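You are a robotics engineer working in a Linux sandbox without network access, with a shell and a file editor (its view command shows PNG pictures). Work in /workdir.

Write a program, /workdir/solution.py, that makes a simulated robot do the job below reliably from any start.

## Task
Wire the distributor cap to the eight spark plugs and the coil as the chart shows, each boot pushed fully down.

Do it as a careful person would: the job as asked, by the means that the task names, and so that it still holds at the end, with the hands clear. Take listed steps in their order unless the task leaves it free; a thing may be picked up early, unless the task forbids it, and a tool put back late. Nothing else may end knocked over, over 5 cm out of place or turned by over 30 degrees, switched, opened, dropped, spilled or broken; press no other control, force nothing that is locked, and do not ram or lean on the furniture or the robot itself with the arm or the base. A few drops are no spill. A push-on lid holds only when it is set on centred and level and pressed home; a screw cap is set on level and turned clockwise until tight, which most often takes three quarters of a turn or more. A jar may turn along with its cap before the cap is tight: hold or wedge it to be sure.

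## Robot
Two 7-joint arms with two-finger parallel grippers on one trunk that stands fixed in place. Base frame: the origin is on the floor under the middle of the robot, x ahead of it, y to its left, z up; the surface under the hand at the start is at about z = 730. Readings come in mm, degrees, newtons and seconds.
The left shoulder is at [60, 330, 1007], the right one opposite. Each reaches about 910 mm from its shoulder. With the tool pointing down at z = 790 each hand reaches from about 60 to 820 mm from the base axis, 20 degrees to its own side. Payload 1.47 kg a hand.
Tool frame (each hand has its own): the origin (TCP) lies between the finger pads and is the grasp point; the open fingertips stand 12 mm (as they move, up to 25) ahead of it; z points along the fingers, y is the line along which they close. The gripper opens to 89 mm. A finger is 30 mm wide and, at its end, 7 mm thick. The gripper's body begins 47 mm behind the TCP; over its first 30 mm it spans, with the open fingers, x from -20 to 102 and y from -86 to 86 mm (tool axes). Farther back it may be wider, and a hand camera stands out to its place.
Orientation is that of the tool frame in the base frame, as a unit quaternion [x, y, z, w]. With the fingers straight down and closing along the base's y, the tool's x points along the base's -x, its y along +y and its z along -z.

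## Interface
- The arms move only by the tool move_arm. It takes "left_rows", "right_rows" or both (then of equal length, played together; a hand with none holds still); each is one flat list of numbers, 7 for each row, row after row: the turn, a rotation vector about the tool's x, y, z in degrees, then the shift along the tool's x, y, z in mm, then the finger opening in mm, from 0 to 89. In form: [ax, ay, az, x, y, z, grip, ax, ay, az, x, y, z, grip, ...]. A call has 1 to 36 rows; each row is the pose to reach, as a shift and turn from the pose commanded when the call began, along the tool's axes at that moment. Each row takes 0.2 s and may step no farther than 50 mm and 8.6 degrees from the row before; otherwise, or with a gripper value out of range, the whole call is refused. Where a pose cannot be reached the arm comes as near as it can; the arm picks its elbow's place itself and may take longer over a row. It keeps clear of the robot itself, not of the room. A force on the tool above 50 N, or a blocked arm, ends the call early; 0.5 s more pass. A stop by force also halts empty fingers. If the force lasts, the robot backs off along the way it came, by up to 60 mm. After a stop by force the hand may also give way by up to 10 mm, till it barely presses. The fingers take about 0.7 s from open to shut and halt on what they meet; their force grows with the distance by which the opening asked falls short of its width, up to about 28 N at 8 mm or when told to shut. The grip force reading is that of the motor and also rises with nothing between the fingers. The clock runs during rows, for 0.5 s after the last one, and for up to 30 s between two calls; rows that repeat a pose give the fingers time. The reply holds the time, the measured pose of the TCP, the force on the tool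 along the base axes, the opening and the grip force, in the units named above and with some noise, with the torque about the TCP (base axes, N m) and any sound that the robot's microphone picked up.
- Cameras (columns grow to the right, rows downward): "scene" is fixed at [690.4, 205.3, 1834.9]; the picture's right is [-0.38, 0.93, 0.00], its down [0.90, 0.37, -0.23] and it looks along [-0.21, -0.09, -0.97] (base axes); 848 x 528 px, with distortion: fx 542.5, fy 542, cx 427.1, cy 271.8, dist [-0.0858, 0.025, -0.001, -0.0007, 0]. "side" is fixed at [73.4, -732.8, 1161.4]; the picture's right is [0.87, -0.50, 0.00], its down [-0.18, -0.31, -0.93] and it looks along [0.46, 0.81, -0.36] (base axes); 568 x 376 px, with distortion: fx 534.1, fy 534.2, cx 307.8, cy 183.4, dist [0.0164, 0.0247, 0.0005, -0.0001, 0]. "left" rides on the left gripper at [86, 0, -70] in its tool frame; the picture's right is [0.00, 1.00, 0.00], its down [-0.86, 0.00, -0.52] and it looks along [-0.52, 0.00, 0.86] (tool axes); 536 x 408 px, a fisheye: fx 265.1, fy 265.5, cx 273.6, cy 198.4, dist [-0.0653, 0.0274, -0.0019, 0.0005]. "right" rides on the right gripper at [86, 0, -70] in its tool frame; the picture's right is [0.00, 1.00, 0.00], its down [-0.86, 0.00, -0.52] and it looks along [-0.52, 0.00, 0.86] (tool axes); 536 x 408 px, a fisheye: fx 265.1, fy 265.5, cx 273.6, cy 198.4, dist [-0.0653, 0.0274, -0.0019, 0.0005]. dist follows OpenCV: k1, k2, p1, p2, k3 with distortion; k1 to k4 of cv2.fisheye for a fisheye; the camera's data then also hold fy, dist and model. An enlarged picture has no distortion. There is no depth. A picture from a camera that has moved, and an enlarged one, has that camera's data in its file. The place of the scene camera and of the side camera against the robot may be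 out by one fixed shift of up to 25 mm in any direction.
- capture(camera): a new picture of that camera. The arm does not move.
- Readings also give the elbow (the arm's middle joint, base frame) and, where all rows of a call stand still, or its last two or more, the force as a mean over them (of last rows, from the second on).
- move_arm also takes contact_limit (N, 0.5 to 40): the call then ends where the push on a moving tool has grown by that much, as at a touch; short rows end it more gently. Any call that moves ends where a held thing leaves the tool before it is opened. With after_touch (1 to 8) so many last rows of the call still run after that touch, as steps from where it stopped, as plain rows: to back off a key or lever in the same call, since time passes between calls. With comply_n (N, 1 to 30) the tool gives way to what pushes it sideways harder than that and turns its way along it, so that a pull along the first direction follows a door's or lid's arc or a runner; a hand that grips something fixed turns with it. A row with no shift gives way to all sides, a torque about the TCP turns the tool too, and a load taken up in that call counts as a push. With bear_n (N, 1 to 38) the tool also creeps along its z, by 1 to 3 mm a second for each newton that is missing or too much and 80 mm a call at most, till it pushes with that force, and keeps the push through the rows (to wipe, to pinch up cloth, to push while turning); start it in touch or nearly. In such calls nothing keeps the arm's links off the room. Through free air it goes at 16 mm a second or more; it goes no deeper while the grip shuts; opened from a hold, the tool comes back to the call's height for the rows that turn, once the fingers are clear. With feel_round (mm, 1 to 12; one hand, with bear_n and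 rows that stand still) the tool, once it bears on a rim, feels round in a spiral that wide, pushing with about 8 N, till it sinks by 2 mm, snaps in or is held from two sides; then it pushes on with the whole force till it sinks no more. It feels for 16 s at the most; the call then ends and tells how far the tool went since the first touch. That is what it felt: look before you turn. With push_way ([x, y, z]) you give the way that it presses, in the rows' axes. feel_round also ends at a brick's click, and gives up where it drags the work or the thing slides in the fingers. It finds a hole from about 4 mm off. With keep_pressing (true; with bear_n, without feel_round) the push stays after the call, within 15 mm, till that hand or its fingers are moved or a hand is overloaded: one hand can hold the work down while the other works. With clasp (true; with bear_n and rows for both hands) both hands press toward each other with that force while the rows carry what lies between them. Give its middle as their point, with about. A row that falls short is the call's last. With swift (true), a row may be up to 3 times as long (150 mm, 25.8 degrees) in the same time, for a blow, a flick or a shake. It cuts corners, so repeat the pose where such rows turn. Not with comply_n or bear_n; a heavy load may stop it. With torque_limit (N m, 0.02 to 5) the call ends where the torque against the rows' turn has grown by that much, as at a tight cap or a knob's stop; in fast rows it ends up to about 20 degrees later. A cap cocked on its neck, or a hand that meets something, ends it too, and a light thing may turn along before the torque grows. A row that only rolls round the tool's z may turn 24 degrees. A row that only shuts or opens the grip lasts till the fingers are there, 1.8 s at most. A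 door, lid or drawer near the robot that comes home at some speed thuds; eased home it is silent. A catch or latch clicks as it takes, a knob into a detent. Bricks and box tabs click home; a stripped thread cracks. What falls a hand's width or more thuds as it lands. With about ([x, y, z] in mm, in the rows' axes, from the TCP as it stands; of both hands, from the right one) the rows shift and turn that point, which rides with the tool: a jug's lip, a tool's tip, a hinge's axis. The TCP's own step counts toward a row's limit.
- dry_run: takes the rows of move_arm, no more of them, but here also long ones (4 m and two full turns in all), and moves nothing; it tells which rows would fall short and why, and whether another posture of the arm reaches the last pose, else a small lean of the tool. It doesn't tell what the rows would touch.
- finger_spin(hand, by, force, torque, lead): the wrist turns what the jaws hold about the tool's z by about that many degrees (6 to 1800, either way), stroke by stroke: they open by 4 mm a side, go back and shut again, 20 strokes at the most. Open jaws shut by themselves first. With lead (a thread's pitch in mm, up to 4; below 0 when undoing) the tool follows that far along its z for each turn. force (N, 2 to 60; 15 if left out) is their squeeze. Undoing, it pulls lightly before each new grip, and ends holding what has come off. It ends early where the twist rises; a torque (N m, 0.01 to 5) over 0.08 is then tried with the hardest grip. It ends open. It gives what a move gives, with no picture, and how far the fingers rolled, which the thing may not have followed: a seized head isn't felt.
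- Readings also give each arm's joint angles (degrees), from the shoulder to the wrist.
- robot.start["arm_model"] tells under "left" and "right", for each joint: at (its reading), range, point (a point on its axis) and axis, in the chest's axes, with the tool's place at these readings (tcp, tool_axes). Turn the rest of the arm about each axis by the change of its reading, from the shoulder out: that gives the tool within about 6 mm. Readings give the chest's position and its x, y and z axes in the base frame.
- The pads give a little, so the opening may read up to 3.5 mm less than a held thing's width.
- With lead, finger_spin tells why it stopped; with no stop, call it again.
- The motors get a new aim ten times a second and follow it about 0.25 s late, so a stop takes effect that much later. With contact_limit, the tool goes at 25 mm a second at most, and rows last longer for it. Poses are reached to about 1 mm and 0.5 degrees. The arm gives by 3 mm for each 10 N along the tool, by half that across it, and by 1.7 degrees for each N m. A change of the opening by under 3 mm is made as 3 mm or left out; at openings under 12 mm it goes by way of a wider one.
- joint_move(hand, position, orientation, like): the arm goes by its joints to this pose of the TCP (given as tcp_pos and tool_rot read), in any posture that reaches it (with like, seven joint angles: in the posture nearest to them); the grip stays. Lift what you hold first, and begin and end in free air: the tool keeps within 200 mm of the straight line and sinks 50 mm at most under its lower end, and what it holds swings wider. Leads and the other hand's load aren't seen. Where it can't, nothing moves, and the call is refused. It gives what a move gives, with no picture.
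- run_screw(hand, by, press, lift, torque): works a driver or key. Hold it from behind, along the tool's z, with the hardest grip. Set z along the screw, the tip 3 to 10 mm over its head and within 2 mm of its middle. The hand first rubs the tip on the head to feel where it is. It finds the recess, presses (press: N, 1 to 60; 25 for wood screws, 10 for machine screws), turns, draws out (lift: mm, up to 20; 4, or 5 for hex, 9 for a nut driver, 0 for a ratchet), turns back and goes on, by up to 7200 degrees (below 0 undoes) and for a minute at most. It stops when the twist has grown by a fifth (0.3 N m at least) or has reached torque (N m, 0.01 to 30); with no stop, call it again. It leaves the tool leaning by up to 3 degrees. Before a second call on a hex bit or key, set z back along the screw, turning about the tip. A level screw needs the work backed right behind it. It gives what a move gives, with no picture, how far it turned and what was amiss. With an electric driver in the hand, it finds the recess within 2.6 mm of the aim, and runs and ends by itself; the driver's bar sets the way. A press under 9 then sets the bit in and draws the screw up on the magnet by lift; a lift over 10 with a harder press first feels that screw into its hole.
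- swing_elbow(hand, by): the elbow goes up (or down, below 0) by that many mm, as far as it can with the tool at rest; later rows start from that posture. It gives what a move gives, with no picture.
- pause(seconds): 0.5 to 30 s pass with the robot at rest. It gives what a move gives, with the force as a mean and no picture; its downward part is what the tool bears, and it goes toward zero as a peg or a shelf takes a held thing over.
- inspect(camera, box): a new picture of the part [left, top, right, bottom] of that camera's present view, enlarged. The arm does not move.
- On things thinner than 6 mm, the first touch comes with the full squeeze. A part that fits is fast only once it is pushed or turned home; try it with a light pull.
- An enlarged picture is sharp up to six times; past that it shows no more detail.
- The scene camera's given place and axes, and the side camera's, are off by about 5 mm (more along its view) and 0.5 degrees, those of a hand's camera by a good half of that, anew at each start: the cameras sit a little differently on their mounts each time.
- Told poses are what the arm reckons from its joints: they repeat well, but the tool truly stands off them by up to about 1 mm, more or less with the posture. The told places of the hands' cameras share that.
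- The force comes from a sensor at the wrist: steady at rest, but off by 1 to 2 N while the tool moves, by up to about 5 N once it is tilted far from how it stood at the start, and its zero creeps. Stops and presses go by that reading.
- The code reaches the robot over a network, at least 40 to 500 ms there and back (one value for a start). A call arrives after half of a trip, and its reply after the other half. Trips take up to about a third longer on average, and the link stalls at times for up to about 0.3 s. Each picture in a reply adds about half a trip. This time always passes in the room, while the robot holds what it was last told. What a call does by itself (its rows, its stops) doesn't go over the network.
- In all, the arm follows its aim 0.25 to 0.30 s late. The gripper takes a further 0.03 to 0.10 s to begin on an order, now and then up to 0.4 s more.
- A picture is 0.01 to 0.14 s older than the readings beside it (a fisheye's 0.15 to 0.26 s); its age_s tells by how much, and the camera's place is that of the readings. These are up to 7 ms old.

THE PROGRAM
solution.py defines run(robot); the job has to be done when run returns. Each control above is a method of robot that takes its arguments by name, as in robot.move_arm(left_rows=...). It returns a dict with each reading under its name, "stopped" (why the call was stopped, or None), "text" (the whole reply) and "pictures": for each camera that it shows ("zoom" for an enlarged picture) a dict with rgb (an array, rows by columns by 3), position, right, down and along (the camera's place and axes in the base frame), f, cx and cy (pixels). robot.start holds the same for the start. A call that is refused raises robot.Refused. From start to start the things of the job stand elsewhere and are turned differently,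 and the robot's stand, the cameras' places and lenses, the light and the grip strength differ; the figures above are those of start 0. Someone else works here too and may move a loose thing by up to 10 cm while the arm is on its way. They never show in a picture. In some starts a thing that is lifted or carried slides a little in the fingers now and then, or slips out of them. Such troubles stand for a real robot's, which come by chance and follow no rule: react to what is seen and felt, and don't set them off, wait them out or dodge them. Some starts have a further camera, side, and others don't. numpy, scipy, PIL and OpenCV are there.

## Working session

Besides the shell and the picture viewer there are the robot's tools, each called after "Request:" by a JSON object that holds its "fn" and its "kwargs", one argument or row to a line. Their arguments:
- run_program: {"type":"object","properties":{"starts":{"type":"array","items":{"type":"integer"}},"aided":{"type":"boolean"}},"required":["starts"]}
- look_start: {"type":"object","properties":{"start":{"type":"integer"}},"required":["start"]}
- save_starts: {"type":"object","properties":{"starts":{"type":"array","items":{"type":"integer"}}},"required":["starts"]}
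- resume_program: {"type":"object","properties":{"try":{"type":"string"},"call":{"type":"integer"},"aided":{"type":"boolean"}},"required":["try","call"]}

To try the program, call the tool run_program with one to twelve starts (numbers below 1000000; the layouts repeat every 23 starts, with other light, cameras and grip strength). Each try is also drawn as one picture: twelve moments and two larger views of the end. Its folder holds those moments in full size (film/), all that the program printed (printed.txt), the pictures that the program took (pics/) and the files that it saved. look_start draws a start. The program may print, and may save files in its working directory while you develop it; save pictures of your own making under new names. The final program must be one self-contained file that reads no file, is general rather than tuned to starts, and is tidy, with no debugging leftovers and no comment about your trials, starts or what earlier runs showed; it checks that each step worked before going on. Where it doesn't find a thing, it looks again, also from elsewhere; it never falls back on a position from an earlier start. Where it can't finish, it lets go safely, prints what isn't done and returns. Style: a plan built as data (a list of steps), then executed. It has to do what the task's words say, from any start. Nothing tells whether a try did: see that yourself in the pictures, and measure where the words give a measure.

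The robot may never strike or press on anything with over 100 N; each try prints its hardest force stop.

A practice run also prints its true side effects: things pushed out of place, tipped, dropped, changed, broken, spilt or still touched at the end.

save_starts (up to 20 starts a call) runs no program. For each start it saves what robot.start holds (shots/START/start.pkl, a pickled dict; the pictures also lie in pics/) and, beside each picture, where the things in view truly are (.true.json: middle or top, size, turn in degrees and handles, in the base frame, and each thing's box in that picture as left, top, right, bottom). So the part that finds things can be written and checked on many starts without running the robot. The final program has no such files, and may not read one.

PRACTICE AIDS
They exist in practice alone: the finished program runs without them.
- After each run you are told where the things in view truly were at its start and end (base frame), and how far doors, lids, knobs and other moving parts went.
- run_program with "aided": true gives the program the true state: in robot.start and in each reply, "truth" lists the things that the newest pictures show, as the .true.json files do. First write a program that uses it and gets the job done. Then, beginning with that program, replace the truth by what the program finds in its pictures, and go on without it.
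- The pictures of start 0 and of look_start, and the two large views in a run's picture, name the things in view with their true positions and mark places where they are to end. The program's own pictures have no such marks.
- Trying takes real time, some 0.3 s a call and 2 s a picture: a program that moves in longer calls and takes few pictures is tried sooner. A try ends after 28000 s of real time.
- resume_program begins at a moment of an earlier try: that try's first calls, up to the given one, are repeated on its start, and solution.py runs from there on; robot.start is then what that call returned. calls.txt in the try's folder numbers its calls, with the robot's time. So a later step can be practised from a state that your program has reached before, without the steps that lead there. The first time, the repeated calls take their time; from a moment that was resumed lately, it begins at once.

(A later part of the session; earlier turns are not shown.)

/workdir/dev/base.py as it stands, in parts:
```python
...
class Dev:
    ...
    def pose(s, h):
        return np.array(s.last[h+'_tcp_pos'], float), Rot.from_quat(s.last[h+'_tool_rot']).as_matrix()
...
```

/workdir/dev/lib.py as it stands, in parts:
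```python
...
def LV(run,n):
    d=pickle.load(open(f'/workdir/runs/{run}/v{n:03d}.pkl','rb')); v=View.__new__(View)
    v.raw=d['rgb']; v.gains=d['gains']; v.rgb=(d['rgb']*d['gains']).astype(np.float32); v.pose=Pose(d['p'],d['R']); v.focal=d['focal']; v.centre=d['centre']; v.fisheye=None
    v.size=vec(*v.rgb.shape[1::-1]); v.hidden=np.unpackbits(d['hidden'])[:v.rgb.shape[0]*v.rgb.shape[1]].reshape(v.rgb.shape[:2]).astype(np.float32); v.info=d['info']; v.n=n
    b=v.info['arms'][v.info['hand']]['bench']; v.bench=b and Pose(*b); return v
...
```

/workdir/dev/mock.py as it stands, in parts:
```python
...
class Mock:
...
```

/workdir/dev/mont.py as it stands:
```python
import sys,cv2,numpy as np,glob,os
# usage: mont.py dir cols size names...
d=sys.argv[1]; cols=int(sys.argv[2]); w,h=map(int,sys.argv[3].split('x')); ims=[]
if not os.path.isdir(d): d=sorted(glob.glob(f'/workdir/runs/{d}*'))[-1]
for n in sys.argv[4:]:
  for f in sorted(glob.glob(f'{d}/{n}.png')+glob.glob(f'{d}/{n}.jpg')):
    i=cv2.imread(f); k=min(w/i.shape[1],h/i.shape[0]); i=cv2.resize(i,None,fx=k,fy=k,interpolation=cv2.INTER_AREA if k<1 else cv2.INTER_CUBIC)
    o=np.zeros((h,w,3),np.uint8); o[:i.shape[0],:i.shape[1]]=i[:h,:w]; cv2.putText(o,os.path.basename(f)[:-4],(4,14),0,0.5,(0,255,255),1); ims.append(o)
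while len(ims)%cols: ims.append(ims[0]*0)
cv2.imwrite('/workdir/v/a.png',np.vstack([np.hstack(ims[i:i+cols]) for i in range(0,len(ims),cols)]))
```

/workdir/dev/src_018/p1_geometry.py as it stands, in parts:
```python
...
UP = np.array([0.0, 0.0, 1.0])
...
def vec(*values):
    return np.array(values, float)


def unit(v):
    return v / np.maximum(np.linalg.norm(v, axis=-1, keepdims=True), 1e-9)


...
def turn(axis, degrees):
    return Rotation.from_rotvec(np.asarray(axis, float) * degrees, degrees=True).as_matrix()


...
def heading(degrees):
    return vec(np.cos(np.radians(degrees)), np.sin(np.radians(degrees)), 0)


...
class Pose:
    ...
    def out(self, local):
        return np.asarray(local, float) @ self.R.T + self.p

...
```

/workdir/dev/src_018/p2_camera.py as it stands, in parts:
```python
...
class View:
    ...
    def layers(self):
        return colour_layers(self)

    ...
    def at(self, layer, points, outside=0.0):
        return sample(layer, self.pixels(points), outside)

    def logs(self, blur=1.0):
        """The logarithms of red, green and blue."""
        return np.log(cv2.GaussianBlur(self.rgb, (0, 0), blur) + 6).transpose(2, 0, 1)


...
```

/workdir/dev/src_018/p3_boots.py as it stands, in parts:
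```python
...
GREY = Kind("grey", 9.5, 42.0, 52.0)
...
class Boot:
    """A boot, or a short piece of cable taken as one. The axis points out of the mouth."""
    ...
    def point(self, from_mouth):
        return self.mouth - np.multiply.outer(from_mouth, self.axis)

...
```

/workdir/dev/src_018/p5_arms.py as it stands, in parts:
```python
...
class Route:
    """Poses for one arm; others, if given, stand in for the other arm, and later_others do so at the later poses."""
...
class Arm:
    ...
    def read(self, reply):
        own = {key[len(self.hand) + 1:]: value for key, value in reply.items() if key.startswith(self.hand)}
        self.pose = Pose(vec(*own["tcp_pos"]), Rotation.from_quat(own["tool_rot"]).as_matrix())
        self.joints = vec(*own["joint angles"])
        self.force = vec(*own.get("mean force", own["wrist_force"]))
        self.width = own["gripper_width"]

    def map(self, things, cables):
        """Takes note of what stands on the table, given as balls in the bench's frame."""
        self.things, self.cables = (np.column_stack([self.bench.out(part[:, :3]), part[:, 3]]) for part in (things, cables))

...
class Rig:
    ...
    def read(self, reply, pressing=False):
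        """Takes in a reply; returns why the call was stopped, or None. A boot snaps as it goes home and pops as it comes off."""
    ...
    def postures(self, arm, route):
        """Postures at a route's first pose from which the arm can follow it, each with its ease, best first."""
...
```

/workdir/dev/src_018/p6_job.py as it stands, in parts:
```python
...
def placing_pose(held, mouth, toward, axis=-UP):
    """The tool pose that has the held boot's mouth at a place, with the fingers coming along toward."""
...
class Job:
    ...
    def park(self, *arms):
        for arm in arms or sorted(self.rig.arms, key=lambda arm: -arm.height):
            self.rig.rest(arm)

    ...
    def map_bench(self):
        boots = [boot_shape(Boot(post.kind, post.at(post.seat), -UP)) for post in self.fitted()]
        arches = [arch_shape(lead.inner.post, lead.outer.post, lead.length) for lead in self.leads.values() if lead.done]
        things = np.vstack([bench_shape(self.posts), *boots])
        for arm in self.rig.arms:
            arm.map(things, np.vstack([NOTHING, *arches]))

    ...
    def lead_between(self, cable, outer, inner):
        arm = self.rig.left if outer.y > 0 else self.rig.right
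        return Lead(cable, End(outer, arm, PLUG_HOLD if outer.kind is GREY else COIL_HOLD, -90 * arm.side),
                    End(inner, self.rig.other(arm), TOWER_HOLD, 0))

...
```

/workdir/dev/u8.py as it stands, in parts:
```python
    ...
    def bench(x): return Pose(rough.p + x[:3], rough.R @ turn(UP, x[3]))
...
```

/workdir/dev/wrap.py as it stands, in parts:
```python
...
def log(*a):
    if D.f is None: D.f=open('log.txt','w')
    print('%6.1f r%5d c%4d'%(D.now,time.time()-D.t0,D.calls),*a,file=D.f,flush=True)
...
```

View /workdir/v/a.png

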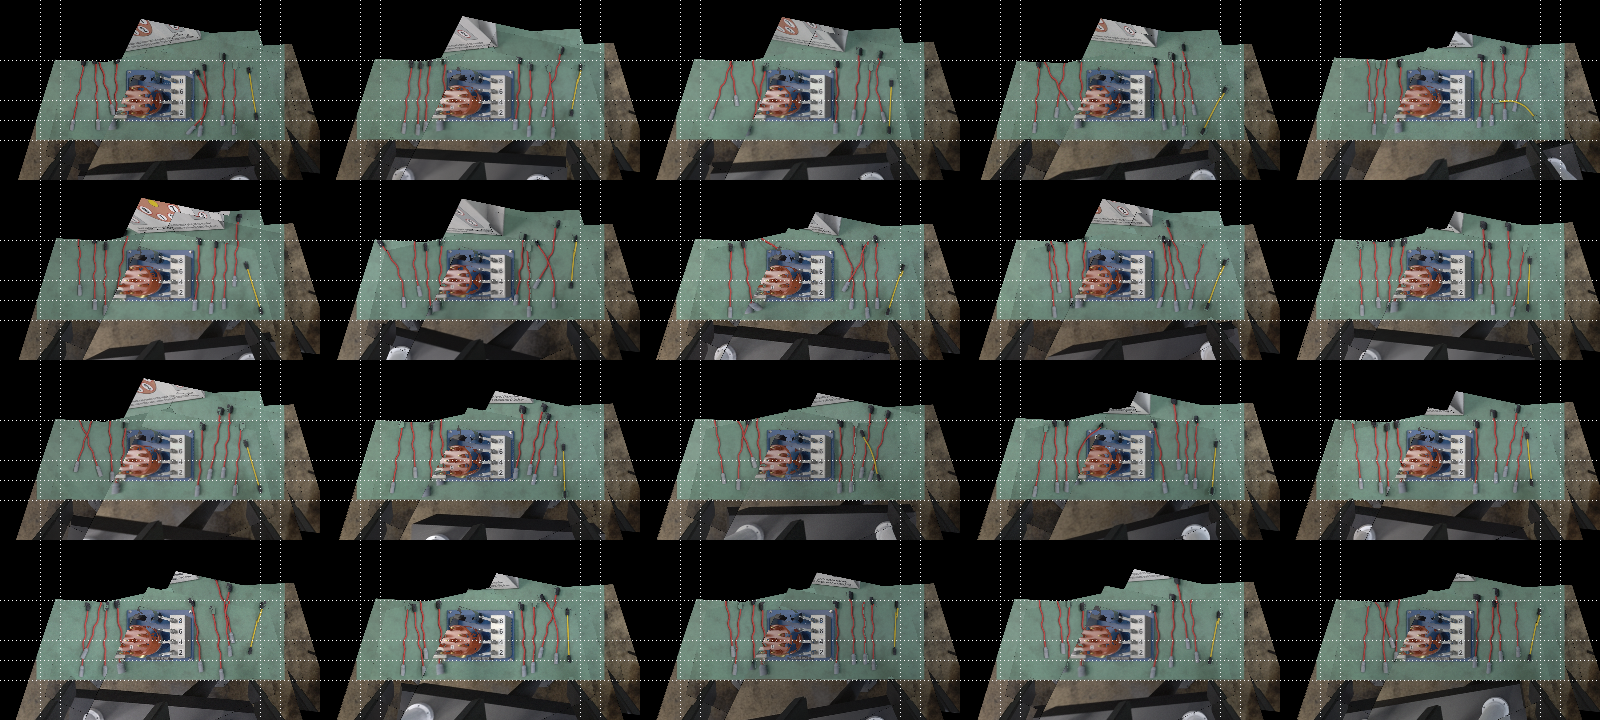

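```bash
cd /workdir && cat > /tmp/lanes.py <<'E'
import sys
src=open('/workdir/dev/mock.py').read().split("if __name__")[0]; exec(src)
C=[(45,310,0),(45,370,0),(45,250,0),(60,375,-90),(20,375,-90),(-20,375,-90),(-50,360,-90),(-100,345,-90),(20,355,50),(-15,355,50),(40,375,90),(-20,375,90),(-60,375,90),(20,370,-130),(20,370,130),(20,370,-50)]
print(C)
for k in eval(sys.argv[1]):
    cx,cy,yaw=[(420,555)[k&1],(-105,166)[k>>1&1],(-15,15)[k>>2]] if k<8 else [(526,114,-14.7),(457,107,8),(490,30,0),(540,30,0)][k-8]
    R=Mock(k,None); job=R.job=Job(R); rig=job.rig; E=Pose(vec(cx,cy,730),turn(UP,yaw)); rig.left.bench=rig.right.bench=E; job.map_bench(); R.step=['x']; job.park()
    line=''
    for pl in('1','2'):
        lead=job.lead_between('red',job.posts['plug '+pl],job.posts['tower '+pl])
        for end in lead.ends:
            arm=end.arm; held=end.held
            sign = -1 if end is lead.outer else 1
            ahead, behind = end.along, lead.length + 80 - end.along
            rest, draw, hanging = ahead if end is lead.outer else behind, 0.8 * sign * (behind - ahead), max(ahead, behind)
            stations = [(rest - draw, hanging + 20)]
            stations += [(rest - draw * (1 - sin), 30 + (hanging - 70) * cos) for cos, sin, _ in map(heading, (0, 30, 60, 90))]
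            side=arm.side
            for x,y,bearing in C:
                way = arm.bench.R @ heading(side * bearing)
                start = arm.bench.out((x, side * y, 0)) - (ahead + behind) / 2 * way
                line+='#' if rig.postures(arm,Route([placing_pose(held, start + s * way + z * UP, -UP, sign * way) for s, z in stations])) else '.'
            line+=' '
    print('%4d %4d %3d'%(cx,cy,yaw),line,flush=True)
E
python3 /tmp/lanes.py "range(0,12,2)" > /tmp/l1 & python3 /tmp/lanes.py "range(1,12,2)" | tail -n +2 > /tmp/l2; wait; cat /tmp/l1 /tmp/l2
```

```text
[(45, 310, 0), (45, 370, 0), (45, 250, 0), (60, 375, -90), (20, 375, -90), (-20, 375, -90), (-50, 360, -90), (-100, 345, -90), (20, 355, 50), (-15, 355, 50), (40, 375, 90), (-20, 375, 90), (-60, 375, 90), (20, 370, -130), (20, 370, 130), (20, 370, -50)]
 420 -105 -15 ...#####.######. ...##########.## ################ #############..# 
 420  166 -15 ...#####....#### #######.######.. #######.######## ###.....#####.## 
 420 -105  15 #######.######## ###.....#####.## ...#####...##### #######.######.# 
 420  166  15 ################ #############..# ...#####.######. .#.##########.## 
 526  114 -14 ...#####.....##. ##############.# ...############# ###.....#####..# 
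 490   30   0 ...#####.####### #############..# ...############# #############..# 
 555 -105 -15 .....###....###. #############..# ...############# ###....###.##..# 
 555  166 -15 ...#####.....#.. ##########...#.# ...############. ###.....#####... 
 555 -105  15 ...############. ###.....#####..# ...#####.....##. ##########.###.# 
 555  166  15 ...#####.####### ###...####..#..# .....###....###. #############..# 
 457  107   8 ...############# #############..# ...#####.######. .############.## 
 540   30   0 ...#####..#####. #############..# ...#####..#####. ###.#########..# 
```

```bash
cd /workdir && cat > /tmp/w.py <<'E'
import glob,re,numpy as np
rows=[]
for f in sorted(glob.glob('runs/01[5678]_start*/log.txt')):
    cur=None
    for l in open(f):
        if '> watch' in l: cur=dict(g=None,f=None,n=0,run=f[5:17],c=l[14:20])
        elif cur is not None:
            if ' look ' in l and cur['f'] is None: cur['g']=None; cur['n']+=1
            if ' found ' in l and cur['g'] is None: cur['g']=float(l.split(' s ')[1][:4])
            if ' fit [' in l and cur['f'] is None: cur['f']=float(l.split(' s ')[1].split()[0])
            if '< watch' in l: cur['s']=float(l.split(' s ')[1].split()[0]); cur['still']='True' in l; rows.append(cur); cur=None
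print(len(rows))
good=[r for r in rows if r['s']>=.4 and r['f'] is not None]
print(np.percentile([r['g'] for r in good],[0,1,2,5,20,50]),np.percentile([r['f'] for r in good],[0,1,2,5,20,50]))
for r in rows:
    if r['f'] is not None and (r['s']<.4 or r['f']<.5): print(*r.values())
E
python3 /tmp/w.py
```

```text
595
[0.39   0.4728 0.5556 0.76   0.88   0.92  ] [0.11   0.3    0.3512 0.44   0.59   0.68  ]
0.83 0.39 2 015_start14/ c 468  0.24 False
0.7 0.34 2 015_start15/ c 812  0.24 False
0.86 0.3 2 015_start2/l c 446  0.24 False
0.87 0.4 2 015_start2/l c 462  0.81 True
0.91 0.39 2 015_start22/ c  50  0.81 True
0.92 0.49 2 015_start22/ c 419  0.77 True
0.89 0.41 2 016_start27/ c 619  0.73 True
0.88 0.45 2 016_start27/ c 699  0.85 True
0.8 0.39 2 016_start31/ c 717  0.27 False
0.83 0.11 2 016_start34/ c 548  0.01 False
0.76 0.3 2 016_start36/ c  48  0.91 True
0.8 0.49 2 016_start42/ c 371  0.81 True
0.85 0.49 2 016_start42/ c 615  0.8 True
0.62 0.41 2 017_start47/ c 129  0.27 False
0.92 0.44 2 017_start47/ c 294  0.7 True
0.9 0.36 2 017_start47/ c 307  0.44 False
0.81 0.11 2 017_start47/ c 397  0.58 False
0.78 0.24 2 017_start47/ c 662  0.21 False
0.77 0.44 2 017_start47/ c 918  0.8 True
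0.74 0.36 2 017_start47/ c1093  0.59 False
0.8 0.19 2 017_start47/ c1187  0.58 False
0.43 0.54 2 017_start48/ c  72  0.09 False
0.43 0.36 2 017_start52/ c 502  0.28 False
0.87 0.34 2 017_start55/ c 497  0.54 False
0.88 0.41 2 017_start55/ c 513  0.73 True
0.39 0.49 2 017_start57/ c 540  0.44 False
0.86 0.33 2 017_start60/ c 575  0.3 False
0.88 0.4 2 017_start61/ c 559  0.82 True
0.43 0.04 2 017_start63/ c 663  0.05 False
0.44 0.49 2 017_start63/ c 677  0.5 False
0.67 0.44 2 018_start70/ c 130  0.63 True
0.88 0.34 2 018_start71/ c 490  0.3 False
0.54 0.34 2 018_start71/ c 534  0.22 False
0.43 0.49 2 018_start71/ c 550  0.5 False
0.95 0.41 2 018_start74/ c 522  0.83 True
0.83 0.36 2 018_start74/ c 634  0.86 True
0.93 0.36 2 018_start76/ c 369  0.71 False
0.73 0.45 2 018_start76/ c 771  0.64 True
0.48 0.36 2 018_start76/ c1845  0.86 True
0.37 0.21 2 018_start76/ c2587  0.16 False
0.72 0.21 2 018_start76/ c2616  0.53 False
0.97 0.21 2 018_start76/ c2631  0.31 False
0.94 0.28 2 018_start76/ c2642  0.18 False
0.95 0.19 2 018_start76/ c2657  0.17 False
0.93 0.34 2 018_start76/ c2668  0.54 False
0.97 0.32 2 018_start76/ c2683  0.57 False
0.37 0.27 2 018_start80/ c 504  0.24 False
0.42 0.26 2 018_start80/ c 518  0.32 False
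0.39 0.48 2 018_start80/ c 529  0.46 False
0.39 0.29 2 018_start80/ c 543  0.46 False
0.75 0.3 2 018_start80/ c 622  0.89 True
0.62 0.33 2 018_start80/ c 644  0.18 False
0.79 0.4 2 018_start83/ c 210  0.79 True
0.82 0.36 2 018_start83/ c 397  0.53 False
0.89 0.34 2 018_start84/ c 506  0.84 True
0.52 0.15 2 018_start84/ c 554  0.19 False
0.81 0.31 2 018_start84/ c 648  0.25 False
0.71 0.27 2 018_start84/ c 751  0.41 False
0.61 0.27 2 018_start86/ c 892  0.16 False
0.61 0.16 2 018_start86/ c 908  0.13 False
0.56 0.35 2 018_start86/ c 920  0.2 False
0.56 0.34 2 018_start86/ c 935  0.25 False
0.58 0.26 2 018_start86/ c 946  0.26 False
0.58 0.26 2 018_start86/ c 962  0.15 False
0.58 0.2 2 018_start86/ c 973  0.16 False
0.65 0.36 2 018_start86/ c 988  0.05 False
0.75 0.35 2 018_start87/ c 129  0.2 False
0.87 0.34 2 018_start87/ c 655  0.25 False
0.89 0.46 2 018_start87/ c 671  0.79 True
0.49 0.39 2 018_start90/ c 564  0.61 False
```

```bash
cd /workdir && for s in "018_start80 504 556" "018_start71 534 560"; do set -- $s; awk -v a=$2 -v b=$3 '{c=substr($0,16,4)+0} c>=a&&c<=b' runs/$1/log.txt | grep -E " look |< watch" | cut -c15-110 | tr '\n' ';' | sed 's/ watch \(left\|right\)//g'; echo; done
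```

```text
c 507 look 100;c 509 look 101;c 511 look 102;c 513 look 103;c 514 look 104;c 514 < watch grey mid [-88.7 -78.8 232. ] ax [-0.34 -0.36 -0.87] s 0.24 False;c 520 look 105;c 522 look 106;c 524 look 107;c 526 look 108;c 527 look 109;c 527 < watch grey mid [-82.9 -93.3 223.2] ax [-0.25 -0.46 -0.85] s 0.32 False;c 531 look 110;c 533 look 111;c 535 look 112;c 537 look 113;c 538 look 114;c 538 < watch grey mid [ -61.6 -132.2  220.3] ax [-0.42 -0.27 -0.87] s 0.46 False;c 545 look 115;c 547 look 116;c 549 look 117;c 551 look 118;c 552 look 119;c 552 < watch grey mid [ -61.  -132.2  221. ] ax [-0.42 -0.27 -0.87] s 0.46 False;c 556 look 120 check_grip left;
c 537 look 107;c 539 look 108;c 541 look 109;c 544 look 110;c 545 look 111;c 545 < watch grey mid [-78.6 -63.1 210.3] ax [ 0.02 -0.74 -0.67] s 0.22 False;c 552 look 112;c 554 look 113;c 556 look 114;c 558 look 115;c 559 look 116;c 559 < watch grey mid [-87.4 -37.2 220.1] ax [-0.31 -0.29 -0.91] s 0.50 False;
```

```bash
cd /workdir && python3 dev/mont.py runs 2 800x380 018_start80/f101_find 018_start80/f103_fit 018_start80/f116_find 018_start80/f118_fit 018_start71/f113_find 018_start71/f115_fit; sed -n 1,258p src/p3_boots.py
```

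```text
# ---------------------------------------------------------------- finding boots in pictures


@dataclass(frozen=True)
class Kind:
    """A rubber boot: a barrel from the mouth on, then a cone to the neck, where the cable leaves."""
    colour: str
    radius: float
    barrel: float
    length: float

    def rings(self):
        """Points on its outline, with the mouth at the origin and opening along z."""
        profile = [(0, self.radius), (self.barrel, self.radius), (self.length, 5.5)]
        return np.array([r * heading(a) - s * UP for s, r in profile for a in range(0, 360, 10)])


GREY = Kind("grey", 9.5, 42.0, 52.0)
BLACK = Kind("black", 11.5, 26.0, 36.0)
CORD = Kind("cable", 3.5, 40.0, 40.0)


@dataclass
class Boot:
    """A boot, or a short piece of cable taken as one. The axis points out of the mouth."""
    kind: Kind
    mouth: np.ndarray
    axis: np.ndarray
    score: float = 0.0

    def point(self, from_mouth):
        return self.mouth - np.multiply.outer(from_mouth, self.axis)

    @property
    def middle(self):
        return self.point(self.kind.length / 2)

    @property
    def neck(self):
        return self.point(self.kind.length)

    def frame(self):
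        across = unit(np.cross(self.axis, np.eye(3)[np.argmin(abs(self.axis))]))
        return Pose(self.mouth, np.column_stack([across, np.cross(self.axis, across), self.axis]))

    def moved(self, shift):
        return Boot(self.kind, self.mouth + shift, self.axis, self.score)

    def into(self, pose):
        return Boot(self.kind, pose.into(self.mouth), self.axis @ pose.R, self.score)

    def out(self, pose):
        return Boot(self.kind, pose.out(self.mouth), pose.R @ self.axis, self.score)


def colour_layers(view):
    """For each colour, how well each pixel fits it, from 0 to 1."""
    r, g, b = view.logs()
    magenta, blue, light = r + b - 2 * g, b - r, g - np.log(136)
    rubber = above(magenta, -0.11, 0.06) * above(-magenta, -0.38, 0.08)
    layers = {
        "grey": rubber * above(blue, 0.02, 0.05) * above(-blue, -0.25, 0.05) * above(light, -0.7, 0.12) * above(-light, -0.4, 0.1),
        "black": rubber * above(blue, -0.05, 0.08) * above(-blue, -0.36, 0.08) * above(-light, 0.55, 0.12),
        "red": above(r - g, 0.35, 0.1) * above(magenta, 0.3, 0.1),
        "yellow": above(g - b, 0.45, 0.1) * above(r - g, -0.02, 0.05) * above(g - r, -0.3, 0.05),
    }
    return {colour: layer + view.hidden * (0.3 - layer) for colour, layer in layers.items()}


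def directions(count):
    """Directions spread evenly over the sphere."""
    z = 1 - (2 * np.arange(count) + 1) / count
    around = np.arange(count) * np.pi * (3 - 5 ** 0.5)
    return np.column_stack([np.sqrt(1 - z * z) * np.cos(around), np.sqrt(1 - z * z) * np.sin(around), z])


def boot_scores(views, kind, cable, mouths, axes):
    """How much each guess looks like a boot with its cable; 1 at best."""
    r, size = kind.radius, kind.length
    inner = grid(np.linspace(0.08, 0.8, 5) * size, vec(-0.7, 0, 0.7) * r).reshape(-1, 2)
    outer = grid(np.linspace(0.1, 0.8, 4) * size, vec(-r - 2.5, r + 2.5)).reshape(-1, 2)
    stub = grid(size + vec(3, 7, 12), vec(0)).reshape(-1, 2)
    total = 0
    for view in views:
        sight = unit(mouths - view.pose.p)
        across = unit(np.cross(axes, sight))
        ahead = square_to(axes, sight) * (2.5 + r * abs(np.sum(axes * sight, -1, keepdims=True)))

        def mean(colour, places, origins=mouths):
            points = origins[:, None] - places[:, :1] * axes[:, None] + places[:, 1:] * across[:, None]
            return view.at(view.layers[colour], points, 0.3).mean(1)

        front = mean(kind.colour, grid(vec(0), vec(-0.4, 0, 0.4) * r).reshape(-1, 2), mouths + ahead)
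        total = total + mean(kind.colour, inner) - 0.4 * mean(kind.colour, outer) - 0.2 * front + 0.5 * (mean(cable, stub) - 1)
    return total / len(views)


def boots_among(views, kind, cable, places, axes, most=8):
    """The most boot-like things whose necks lie at or near the given places."""
    middle = places.mean(0)
    near = []
    for view in views:
        blur = 3.5 * view.scale(middle)
        rubber, wire = (cv2.GaussianBlur(view.layers[colour], (0, 0), blur) for colour in (kind.colour, cable))
        near.append(view.at(np.minimum(np.minimum(rubber, wire) / 0.25, 1), places, 0.4))
    near = np.mean(near, 0)
    necks = places[np.argsort(-near)[:np.sum(near > 0.45)]]
    if not len(necks):
        return []
    necks = necks[np.sort(np.unique(necks // 6, axis=0, return_index=True)[1])[:700]]
    necks, axes = np.repeat(necks, len(axes), 0), np.tile(axes, (len(necks), 1))
    probes = [(cable, -8), (kind.colour, 0.4 * kind.length), (kind.colour, 0.85 * kind.length)]
    rough = sum(view.at(view.layers[colour], necks + s * axes, 0.3) for view in views for colour, s in probes)
    keep = np.argsort(-rough)[:12000]
    mouths, axes = necks[keep] + kind.length * axes[keep], axes[keep]
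    scores = boot_scores(views, kind, cable, mouths, axes)
    middles = mouths - kind.length / 2 * axes
    boots = []
    for _ in range(most):
        best = np.argmax(scores)
        if scores[best] < 0.1:
            break
        boot = climb(views, cable, Boot(kind, mouths[best], axes[best]))
        scores[(length(middles - middles[best]) < 15) | (length(middles - boot.middle) < 15)] = -1
        boots.append(boot)
    return boots


def find_boots(views, kind, cable, regions, axes=directions(300)):
    """The boots whose necks lie in these regions, best first."""
    boots = [boot for places in regions if len(places) for boot in boots_among(views, kind, cable, places, axes)]
    found = []
    for boot in sorted(boots, key=lambda b: -b.score):
        if boot.score > 0.35 and not any(same_in_a_view(views, boot, other) for other in found):
            found.append(boot)
    return found


def same_in_a_view(views, one, other):
    """Whether both claim the same patch of some picture."""
    return any(length(v.pixels(one.middle) - v.pixels(other.middle)) < 9 * v.scale(one.middle)
               and length(v.pixels(one.mouth) - v.pixels(other.mouth)) < 15 * v.scale(one.middle) for v in views)


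def climb(views, cable, boot):
    """The best-looking boot near a guess."""
    random = np.random.default_rng(0)
    middle, axis, half = boot.middle, boot.axis, boot.kind.length / 2
    for spread in (3, 2.2, 1.5, 1, 0.7):
        noise = random.normal(size=(2, 200, 3)) * spread
        noise[:, 0] = 0
        middles, axes = middle + noise[0], unit(axis + noise[1] / half)
        scores = boot_scores(views, boot.kind, cable, middles + half * axes, axes)
        best = np.argmax(scores)
        middle, axis = middles[best], axes[best]
    return Boot(boot.kind, middle + half * axis, axis, float(scores[best]))


def outline(view, boot):
    """Points of the boot that lie on its outline in a view, and the outline's outward normals in pixels."""
    points = boot.frame().out(boot.kind.rings())
    pixels = view.pixels(points)
    hull = cv2.convexHull(pixels.astype(np.float32), returnPoints=False).ravel()
    hull = np.append(hull, hull[0])
    steps = np.diff(pixels[hull], axis=0)
    run = np.append(0, np.cumsum(length(steps)))
    marks = (np.arange(70) + 0.5) / 70 * run[-1]
    normals = unit(steps[np.searchsorted(run, marks) - 1] @ [[0, -1], [1, 0]])
    on_outline = np.column_stack([np.interp(marks, run, points[hull, i]) for i in range(3)])
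    outward = np.sum(normals * (view.pixels(on_outline) - pixels.mean(0)), 1, keepdims=True)
    return on_outline, normals * np.sign(outward)


def edges_seen(view, boot, reach):
    """Where the boot's outline shows: its points, their normals, the pixels of the edge, and weights."""
    points, normals = outline(view, boot)
    scale = view.scale(boot.middle)
    offsets = np.arange(-reach - 1.5, reach + 1.51, 0.125)
    pixels = view.pixels(points)
    rubber = np.where(view.hidden > 0, np.nan, view.layers[boot.kind.colour]).astype(np.float32)
    profiles = sample(rubber, pixels[:, None] + normals[:, None] * offsets[:, None] * scale, np.nan)
    ramp = np.sin(np.linspace(0, 2 * np.pi, 25))
    falls = np.nan_to_num(np.lib.stride_tricks.sliding_window_view(profiles, 25, axis=1) @ ramp / ramp[:12].sum())
    offsets = offsets[12:-12]
    best = np.argmax(falls * (1 - 0.3 * (offsets / reach) ** 2), 1)
    found = pixels + normals * offsets[best, None] * scale
    strength = falls[np.arange(len(best)), best]
    clear = (strength > 0.3) & (abs(offsets[best]) < reach - 0.1)
    return points, normals / scale, found, np.where(clear, strength, 0)


def fit_boot(views, guess, loose=(4.0, 12.0), reaches=(4, 3, 2, 1.5)):
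    """Fits the outline to the edges. loose is how far (mm, degrees) the guess may be out.

    The score of the result is the share of the outline that lies on an edge.
    """
    frame = Pose(guess.middle, guess.frame().R)
    half = guess.kind.length / 2

    def placed(x):
        return Pose(frame.p + x[:3], frame.R @ turn((x[3], x[4], 0), 1))

    x = np.zeros(5)
    for reach in reaches:
        pose = placed(x)
        boot = Boot(guess.kind, pose.out(half * UP), pose.R[:, 2])
        edges = [(view, *edges_seen(view, boot, reach)) for view in views]

        def misses(x):
            now = placed(x)
            return np.concatenate([np.sum((view.pixels(now.out(pose.into(points))) - found) * normals, 1) * weights
                                   for view, points, normals, found, weights in edges])

        x = least_squares(lambda x: np.concatenate([misses(x) / 0.5, x[:3] / loose[0], x[3:] / loose[1]]),
                          x, loss="cauchy", max_nfev=15).x
    weights = np.concatenate([edge[-1] for edge in edges])
    pose = placed(x)
    return Boot(guess.kind, pose.out(half * UP), pose.R[:, 2], float(np.mean(abs(misses(x)) < 0.8 * weights)))


def at_height(views, boot, height):
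    """The boot moved along the line of sight, where pictures tell least, until its middle is at that height."""
    sight = sum(unit(boot.middle - view.pose.p) for view in views)
    return boot.moved(sight * (height - boot.middle[2]) / sight[2])


def neck_shift(view, boot, cable):
    """How far toward its mouth a boot lies from where it is thought to be, going by where its cable begins.

    It is zero where the picture does not tell that from no shift at all.
    """
    sight = unit(view.pose.p - boot.neck)
    facing, slant = square_to(sight, boot.axis), length(np.cross(sight, boot.axis))
    shifts = np.arange(-26, 26.1, 0.5)
    strip = boot.neck + 2.3 * facing + shifts[:, None, None] * boot.axis + vec(-1, 0, 1)[:, None] * np.cross(boot.axis, facing)
    wire = view.at(view.layers[cable], strip, 0.3).mean(1)
    falls = np.lib.stride_tricks.sliding_window_view(wire, 25) @ np.sign(np.arange(12, -13, -1)) / 12
    best = np.argmax(falls * (1 - 0.3 * (shifts[12:-12] / 20) ** 2))
    shift = shifts[12 + best]
    return float(shift) if slant > 0.5 and falls[best] > 0.6 and abs(shift) * slant > 2.4 else 0.0


def trace(views, boot, cable, table):
    """Points 10 mm apart on the cable that leaves a boot, from its neck on and as far as it shows."""
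    layers = [cv2.GaussianBlur(view.layers[cable], (0, 0), 1.5 * view.scale(boot.middle)) for view in views]
    ways, way, points = directions(3000), -boot.axis, [boot.neck]
    for _ in range(26):
        near = ways[ways @ way > 0.85]
        probes = points[-1] + near[:, None] * vec(7, 14, 21)[:, None]
        seen = np.min([view.at(layer, probes) for view, layer in zip(views, layers)], 0)
        fit = (seen * above(probes[..., 2], table + 1, 1.5)).mean(1)
        best = np.argmax(fit + near @ way)
        if fit[best] < 0.4:
            break
        way = near[best]
        points.append(points[-1] + 10 * way)
    return np.array(points)
```

View /workdir/v/a.png

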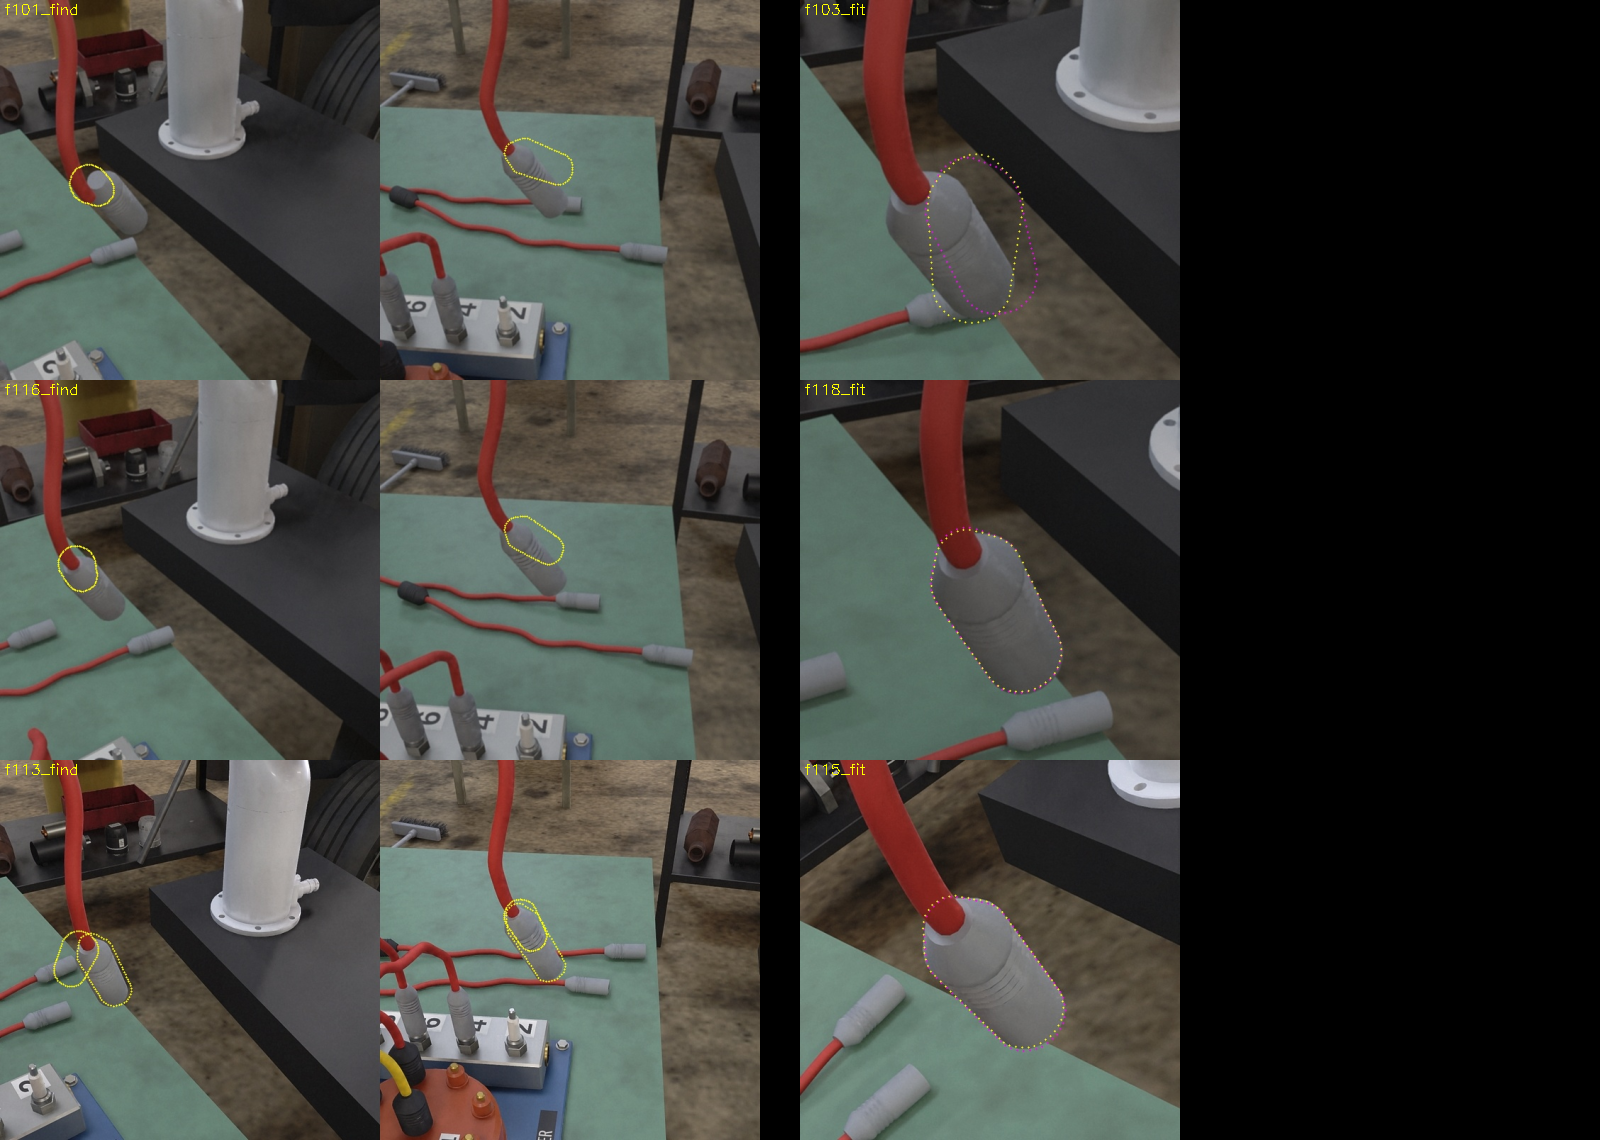

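```bash
cd /workdir && cat src/p2_camera.py | sed -n 1,91p; cat > /tmp/g.py <<'E'
exec(open('/workdir/dev/lib.py').read())
import re
for f in sorted(glob.glob('runs/01[78]_start*/log.txt')):
    L=open(f).read().splitlines(); run=f.split('/')[1]; n=0
    for i,l in enumerate(L):
        if '< watch grey' in l and float(l.split(' s ')[1].split()[0])>.42:
            k=[int(x.split('look ')[1].split()[0]) for x in L[i-40:i] if ' look ' in x][-3:-1]
            m=np.array(re.findall(r'-?\d+\.\d*',l.split('mid')[1])[:6],float)
            vs=[LV(run,j) for j in k]; B=Pose(*vs[0].info['arms']['left']['bench']); a=unit(m[3:]); b=Boot(GREY,m[:3]+26*a,a).out(B); o=[]
            for v in vs:
                r,g,bb=v.logs(); P=b.point(np.arange(5,40,2.))[:,None]+np.linspace(-7,7,7)[:,None]*unit(np.cross(b.axis,b.middle-v.pose.p))
                o.append('blue %5.2f mag %5.2f light %5.2f layer %.2f'%tuple(np.median(v.at(x.astype(np.float32),P)) for x in(bb-r,r+bb-2*g,g-np.log(136),v.layers['grey'])))
            print(run,k,l.split(' s ')[1][:4],*o); n+=1
            if n>=1: break
E
python3 /tmp/g.py
```

```text
# ---------------------------------------------------------------- pictures

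TABLE_TINT = vec(0.80, 1.0, 0.90)


class View:
    """One picture with its camera; the camera's axes are right, down and along."""

    def __init__(self, picture):
        self.rgb = np.asarray(picture["rgb"], np.float32)
        axes = np.array([picture["right"], picture["down"], picture["along"]], float).T
        self.pose = Pose(vec(*picture["position"]), Rotation.from_matrix(axes).as_matrix())
        self.focal = vec(picture["f"], picture.get("fy", picture["f"]))
        self.centre = vec(picture["cx"], picture["cy"])
        self.fisheye = picture["dist"] if picture.get("model") == "fisheye" else None
        self.size = vec(*self.rgb.shape[1::-1])
        self.hidden = np.zeros(self.rgb.shape[:2], np.float32)

    @cached_property
    def layers(self):
        return colour_layers(self)

    def pixels(self, points, pose=None):
        local = (pose or self.pose).into(points)
        if self.fisheye is None:
            return local[..., :2] / np.maximum(local[..., 2:], 1e-3) * self.focal + self.centre
        t = np.arctan2(length(local[..., :2]), local[..., 2])[..., None]
        bent = t * (1 + sum(k * t ** (2 * i + 2) for i, k in enumerate(self.fisheye)))
        return unit(local[..., :2]) * bent * self.focal + self.centre

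    def rays(self, pixels):
        flat = (np.asarray(pixels, float) - self.centre) / self.focal
        return unit(np.concatenate([flat, np.ones_like(flat[..., :1])], -1) @ self.pose.R.T)

    def scale(self, point):
        """Pixels for each mm at that point."""
        return self.focal[0] / max(self.pose.into(point)[2], 1.0)

    def shows(self, points):
        at = self.pixels(points)
        return np.all((at >= 0) & (at <= self.size - 1), axis=-1)

    def hide(self, points):
        """Marks what the hull of these points covers as hidden."""
        ahead = points[self.pose.into(points)[:, 2] > 5]
        if len(ahead) > 2:
            cv2.fillConvexPoly(self.hidden, cv2.convexHull(np.clip(self.pixels(ahead), -3e4, 3e4).astype(np.int32)), 1.0)

    def at(self, layer, points, outside=0.0):
        return sample(layer, self.pixels(points), outside)

    def logs(self, blur=1.0):
        """The logarithms of red, green and blue."""
        return np.log(cv2.GaussianBlur(self.rgb, (0, 0), blur) + 6).transpose(2, 0, 1)


def sample(layer, pixels, outside=0.0):
    flat = np.clip(pixels.reshape(-1, 2), -9, 9999).astype(np.float32)
    padded = np.resize(flat, (-(-len(flat) // 1024), 1024, 2))
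    values = cv2.remap(layer, padded, None, cv2.INTER_LINEAR, borderValue=[outside] * 4)
    return values.reshape(-1, *layer.shape[2:])[:len(flat)].reshape(pixels.shape[:-1] + layer.shape[2:])


def above(values, limit, softness):
    return (0.5 + 0.5 * np.tanh((values - limit) / softness)).astype(np.float32)


def grid(*axes):
    return np.stack(np.meshgrid(*axes, indexing="ij"), -1)


def table_gains(view):
    """Gains that bring the green table to a standard colour; ones if it is not in the picture."""
    r, g, b = view.logs()
    green = (g - r > 0.1) & (g - b > -0.03) & (g - r < 0.45)
    if green.mean() < 0.03:
        return np.ones(3, np.float32)
    return (130 * TABLE_TINT / np.median(view.rgb[green], axis=0)).astype(np.float32)


def brass_spots(view, scale):
    """Pixel middles of the brass terminals."""
    r, g, b = view.logs()
    mask = ((g - b - 0.5 * abs(r - g) > 0.1) & (r - g < 0.45) & (r - g > -0.02)).astype(np.uint8)
    mask = cv2.morphologyEx(mask, cv2.MORPH_OPEN, np.ones((3, 3)))
    mask = cv2.morphologyEx(mask, cv2.MORPH_CLOSE, np.ones((5, 5)))
    outlines = cv2.findContours(mask, cv2.RETR_EXTERNAL, cv2.CHAIN_APPROX_NONE)[0]
    blobs = [cv2.moments(cv2.convexHull(outline)) for outline in outlines]
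    spots = [(m["m10"] / m["m00"], m["m01"] / m["m00"]) for m in blobs if 12 < m["m00"] / scale ** 2 < 100]
    return np.array(spots).reshape(-1, 2)
017_start46 [145, 146] 0.83 blue  0.10 mag  0.01 light -0.27 layer 0.93 blue  0.07 mag  0.02 light -0.32 layer 0.85
017_start48 [53, 54] 0.81 blue  0.01 mag -0.00 light -0.30 layer 0.40 blue  0.01 mag  0.00 light -0.18 layer 0.42
017_start52 [101, 102] 0.58 blue  0.04 mag  0.02 light -0.14 layer 0.69 blue  0.01 mag  0.01 light -0.10 layer 0.36
017_start57 [100, 101] 0.44 blue  0.02 mag  0.05 light -0.14 layer 0.46 blue -0.02 mag  0.04 light -0.24 layer 0.16
017_start63 [130, 131] 0.50 blue  0.01 mag  0.00 light -0.31 layer 0.34 blue -0.01 mag -0.01 light -0.38 layer 0.25
017_start66 [143, 144] 0.82 blue  0.12 mag  0.02 light -0.33 layer 0.96 blue  0.07 mag  0.03 light -0.54 layer 0.79
017_start68 [89, 90] 0.83 blue  0.13 mag  0.04 light -0.23 layer 0.97 blue  0.07 mag  0.03 light -0.43 layer 0.87
018_start70 [77, 78] 0.66 blue  0.05 mag  0.01 light -0.26 layer 0.76 blue  0.02 mag  0.01 light -0.25 layer 0.46
018_start71 [114, 115] 0.50 blue  0.02 mag  0.01 light  0.04 layer 0.51 blue -0.01 mag -0.00 light -0.11 layer 0.23
018_start74 [42, 43] 0.74 blue -0.00 mag -0.01 light -0.27 layer 0.30 blue  0.01 mag -0.00 light -0.27 layer 0.42
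018_start76 [568, 569] 0.86 blue  0.05 mag  0.03 light -0.04 layer 0.77 blue  0.06 mag  0.03 light -0.03 layer 0.80
018_start80 [112, 113] 0.46 blue  0.01 mag  0.01 light -0.27 layer 0.39 blue -0.03 mag  0.00 light -0.33 layer 0.14
018_start81 [149, 150] 0.88 blue  0.12 mag  0.02 light -0.29 layer 0.96 blue  0.08 mag  0.02 light -0.27 layer 0.91
018_start84 [114, 115] 0.69 blue  0.07 mag  0.04 light -0.19 layer 0.88 blue  0.03 mag  0.03 light -0.21 layer 0.60
018_start87 [138, 139] 0.65 blue  0.01 mag  0.01 light -0.17 layer 0.43 blue -0.01 mag  0.02 light -0.26 layer 0.24
018_start90 [77, 78] 0.86 blue  0.06 mag  0.02 light -0.25 layer 0.82 blue  0.04 mag  0.02 light -0.30 layer 0.65
```

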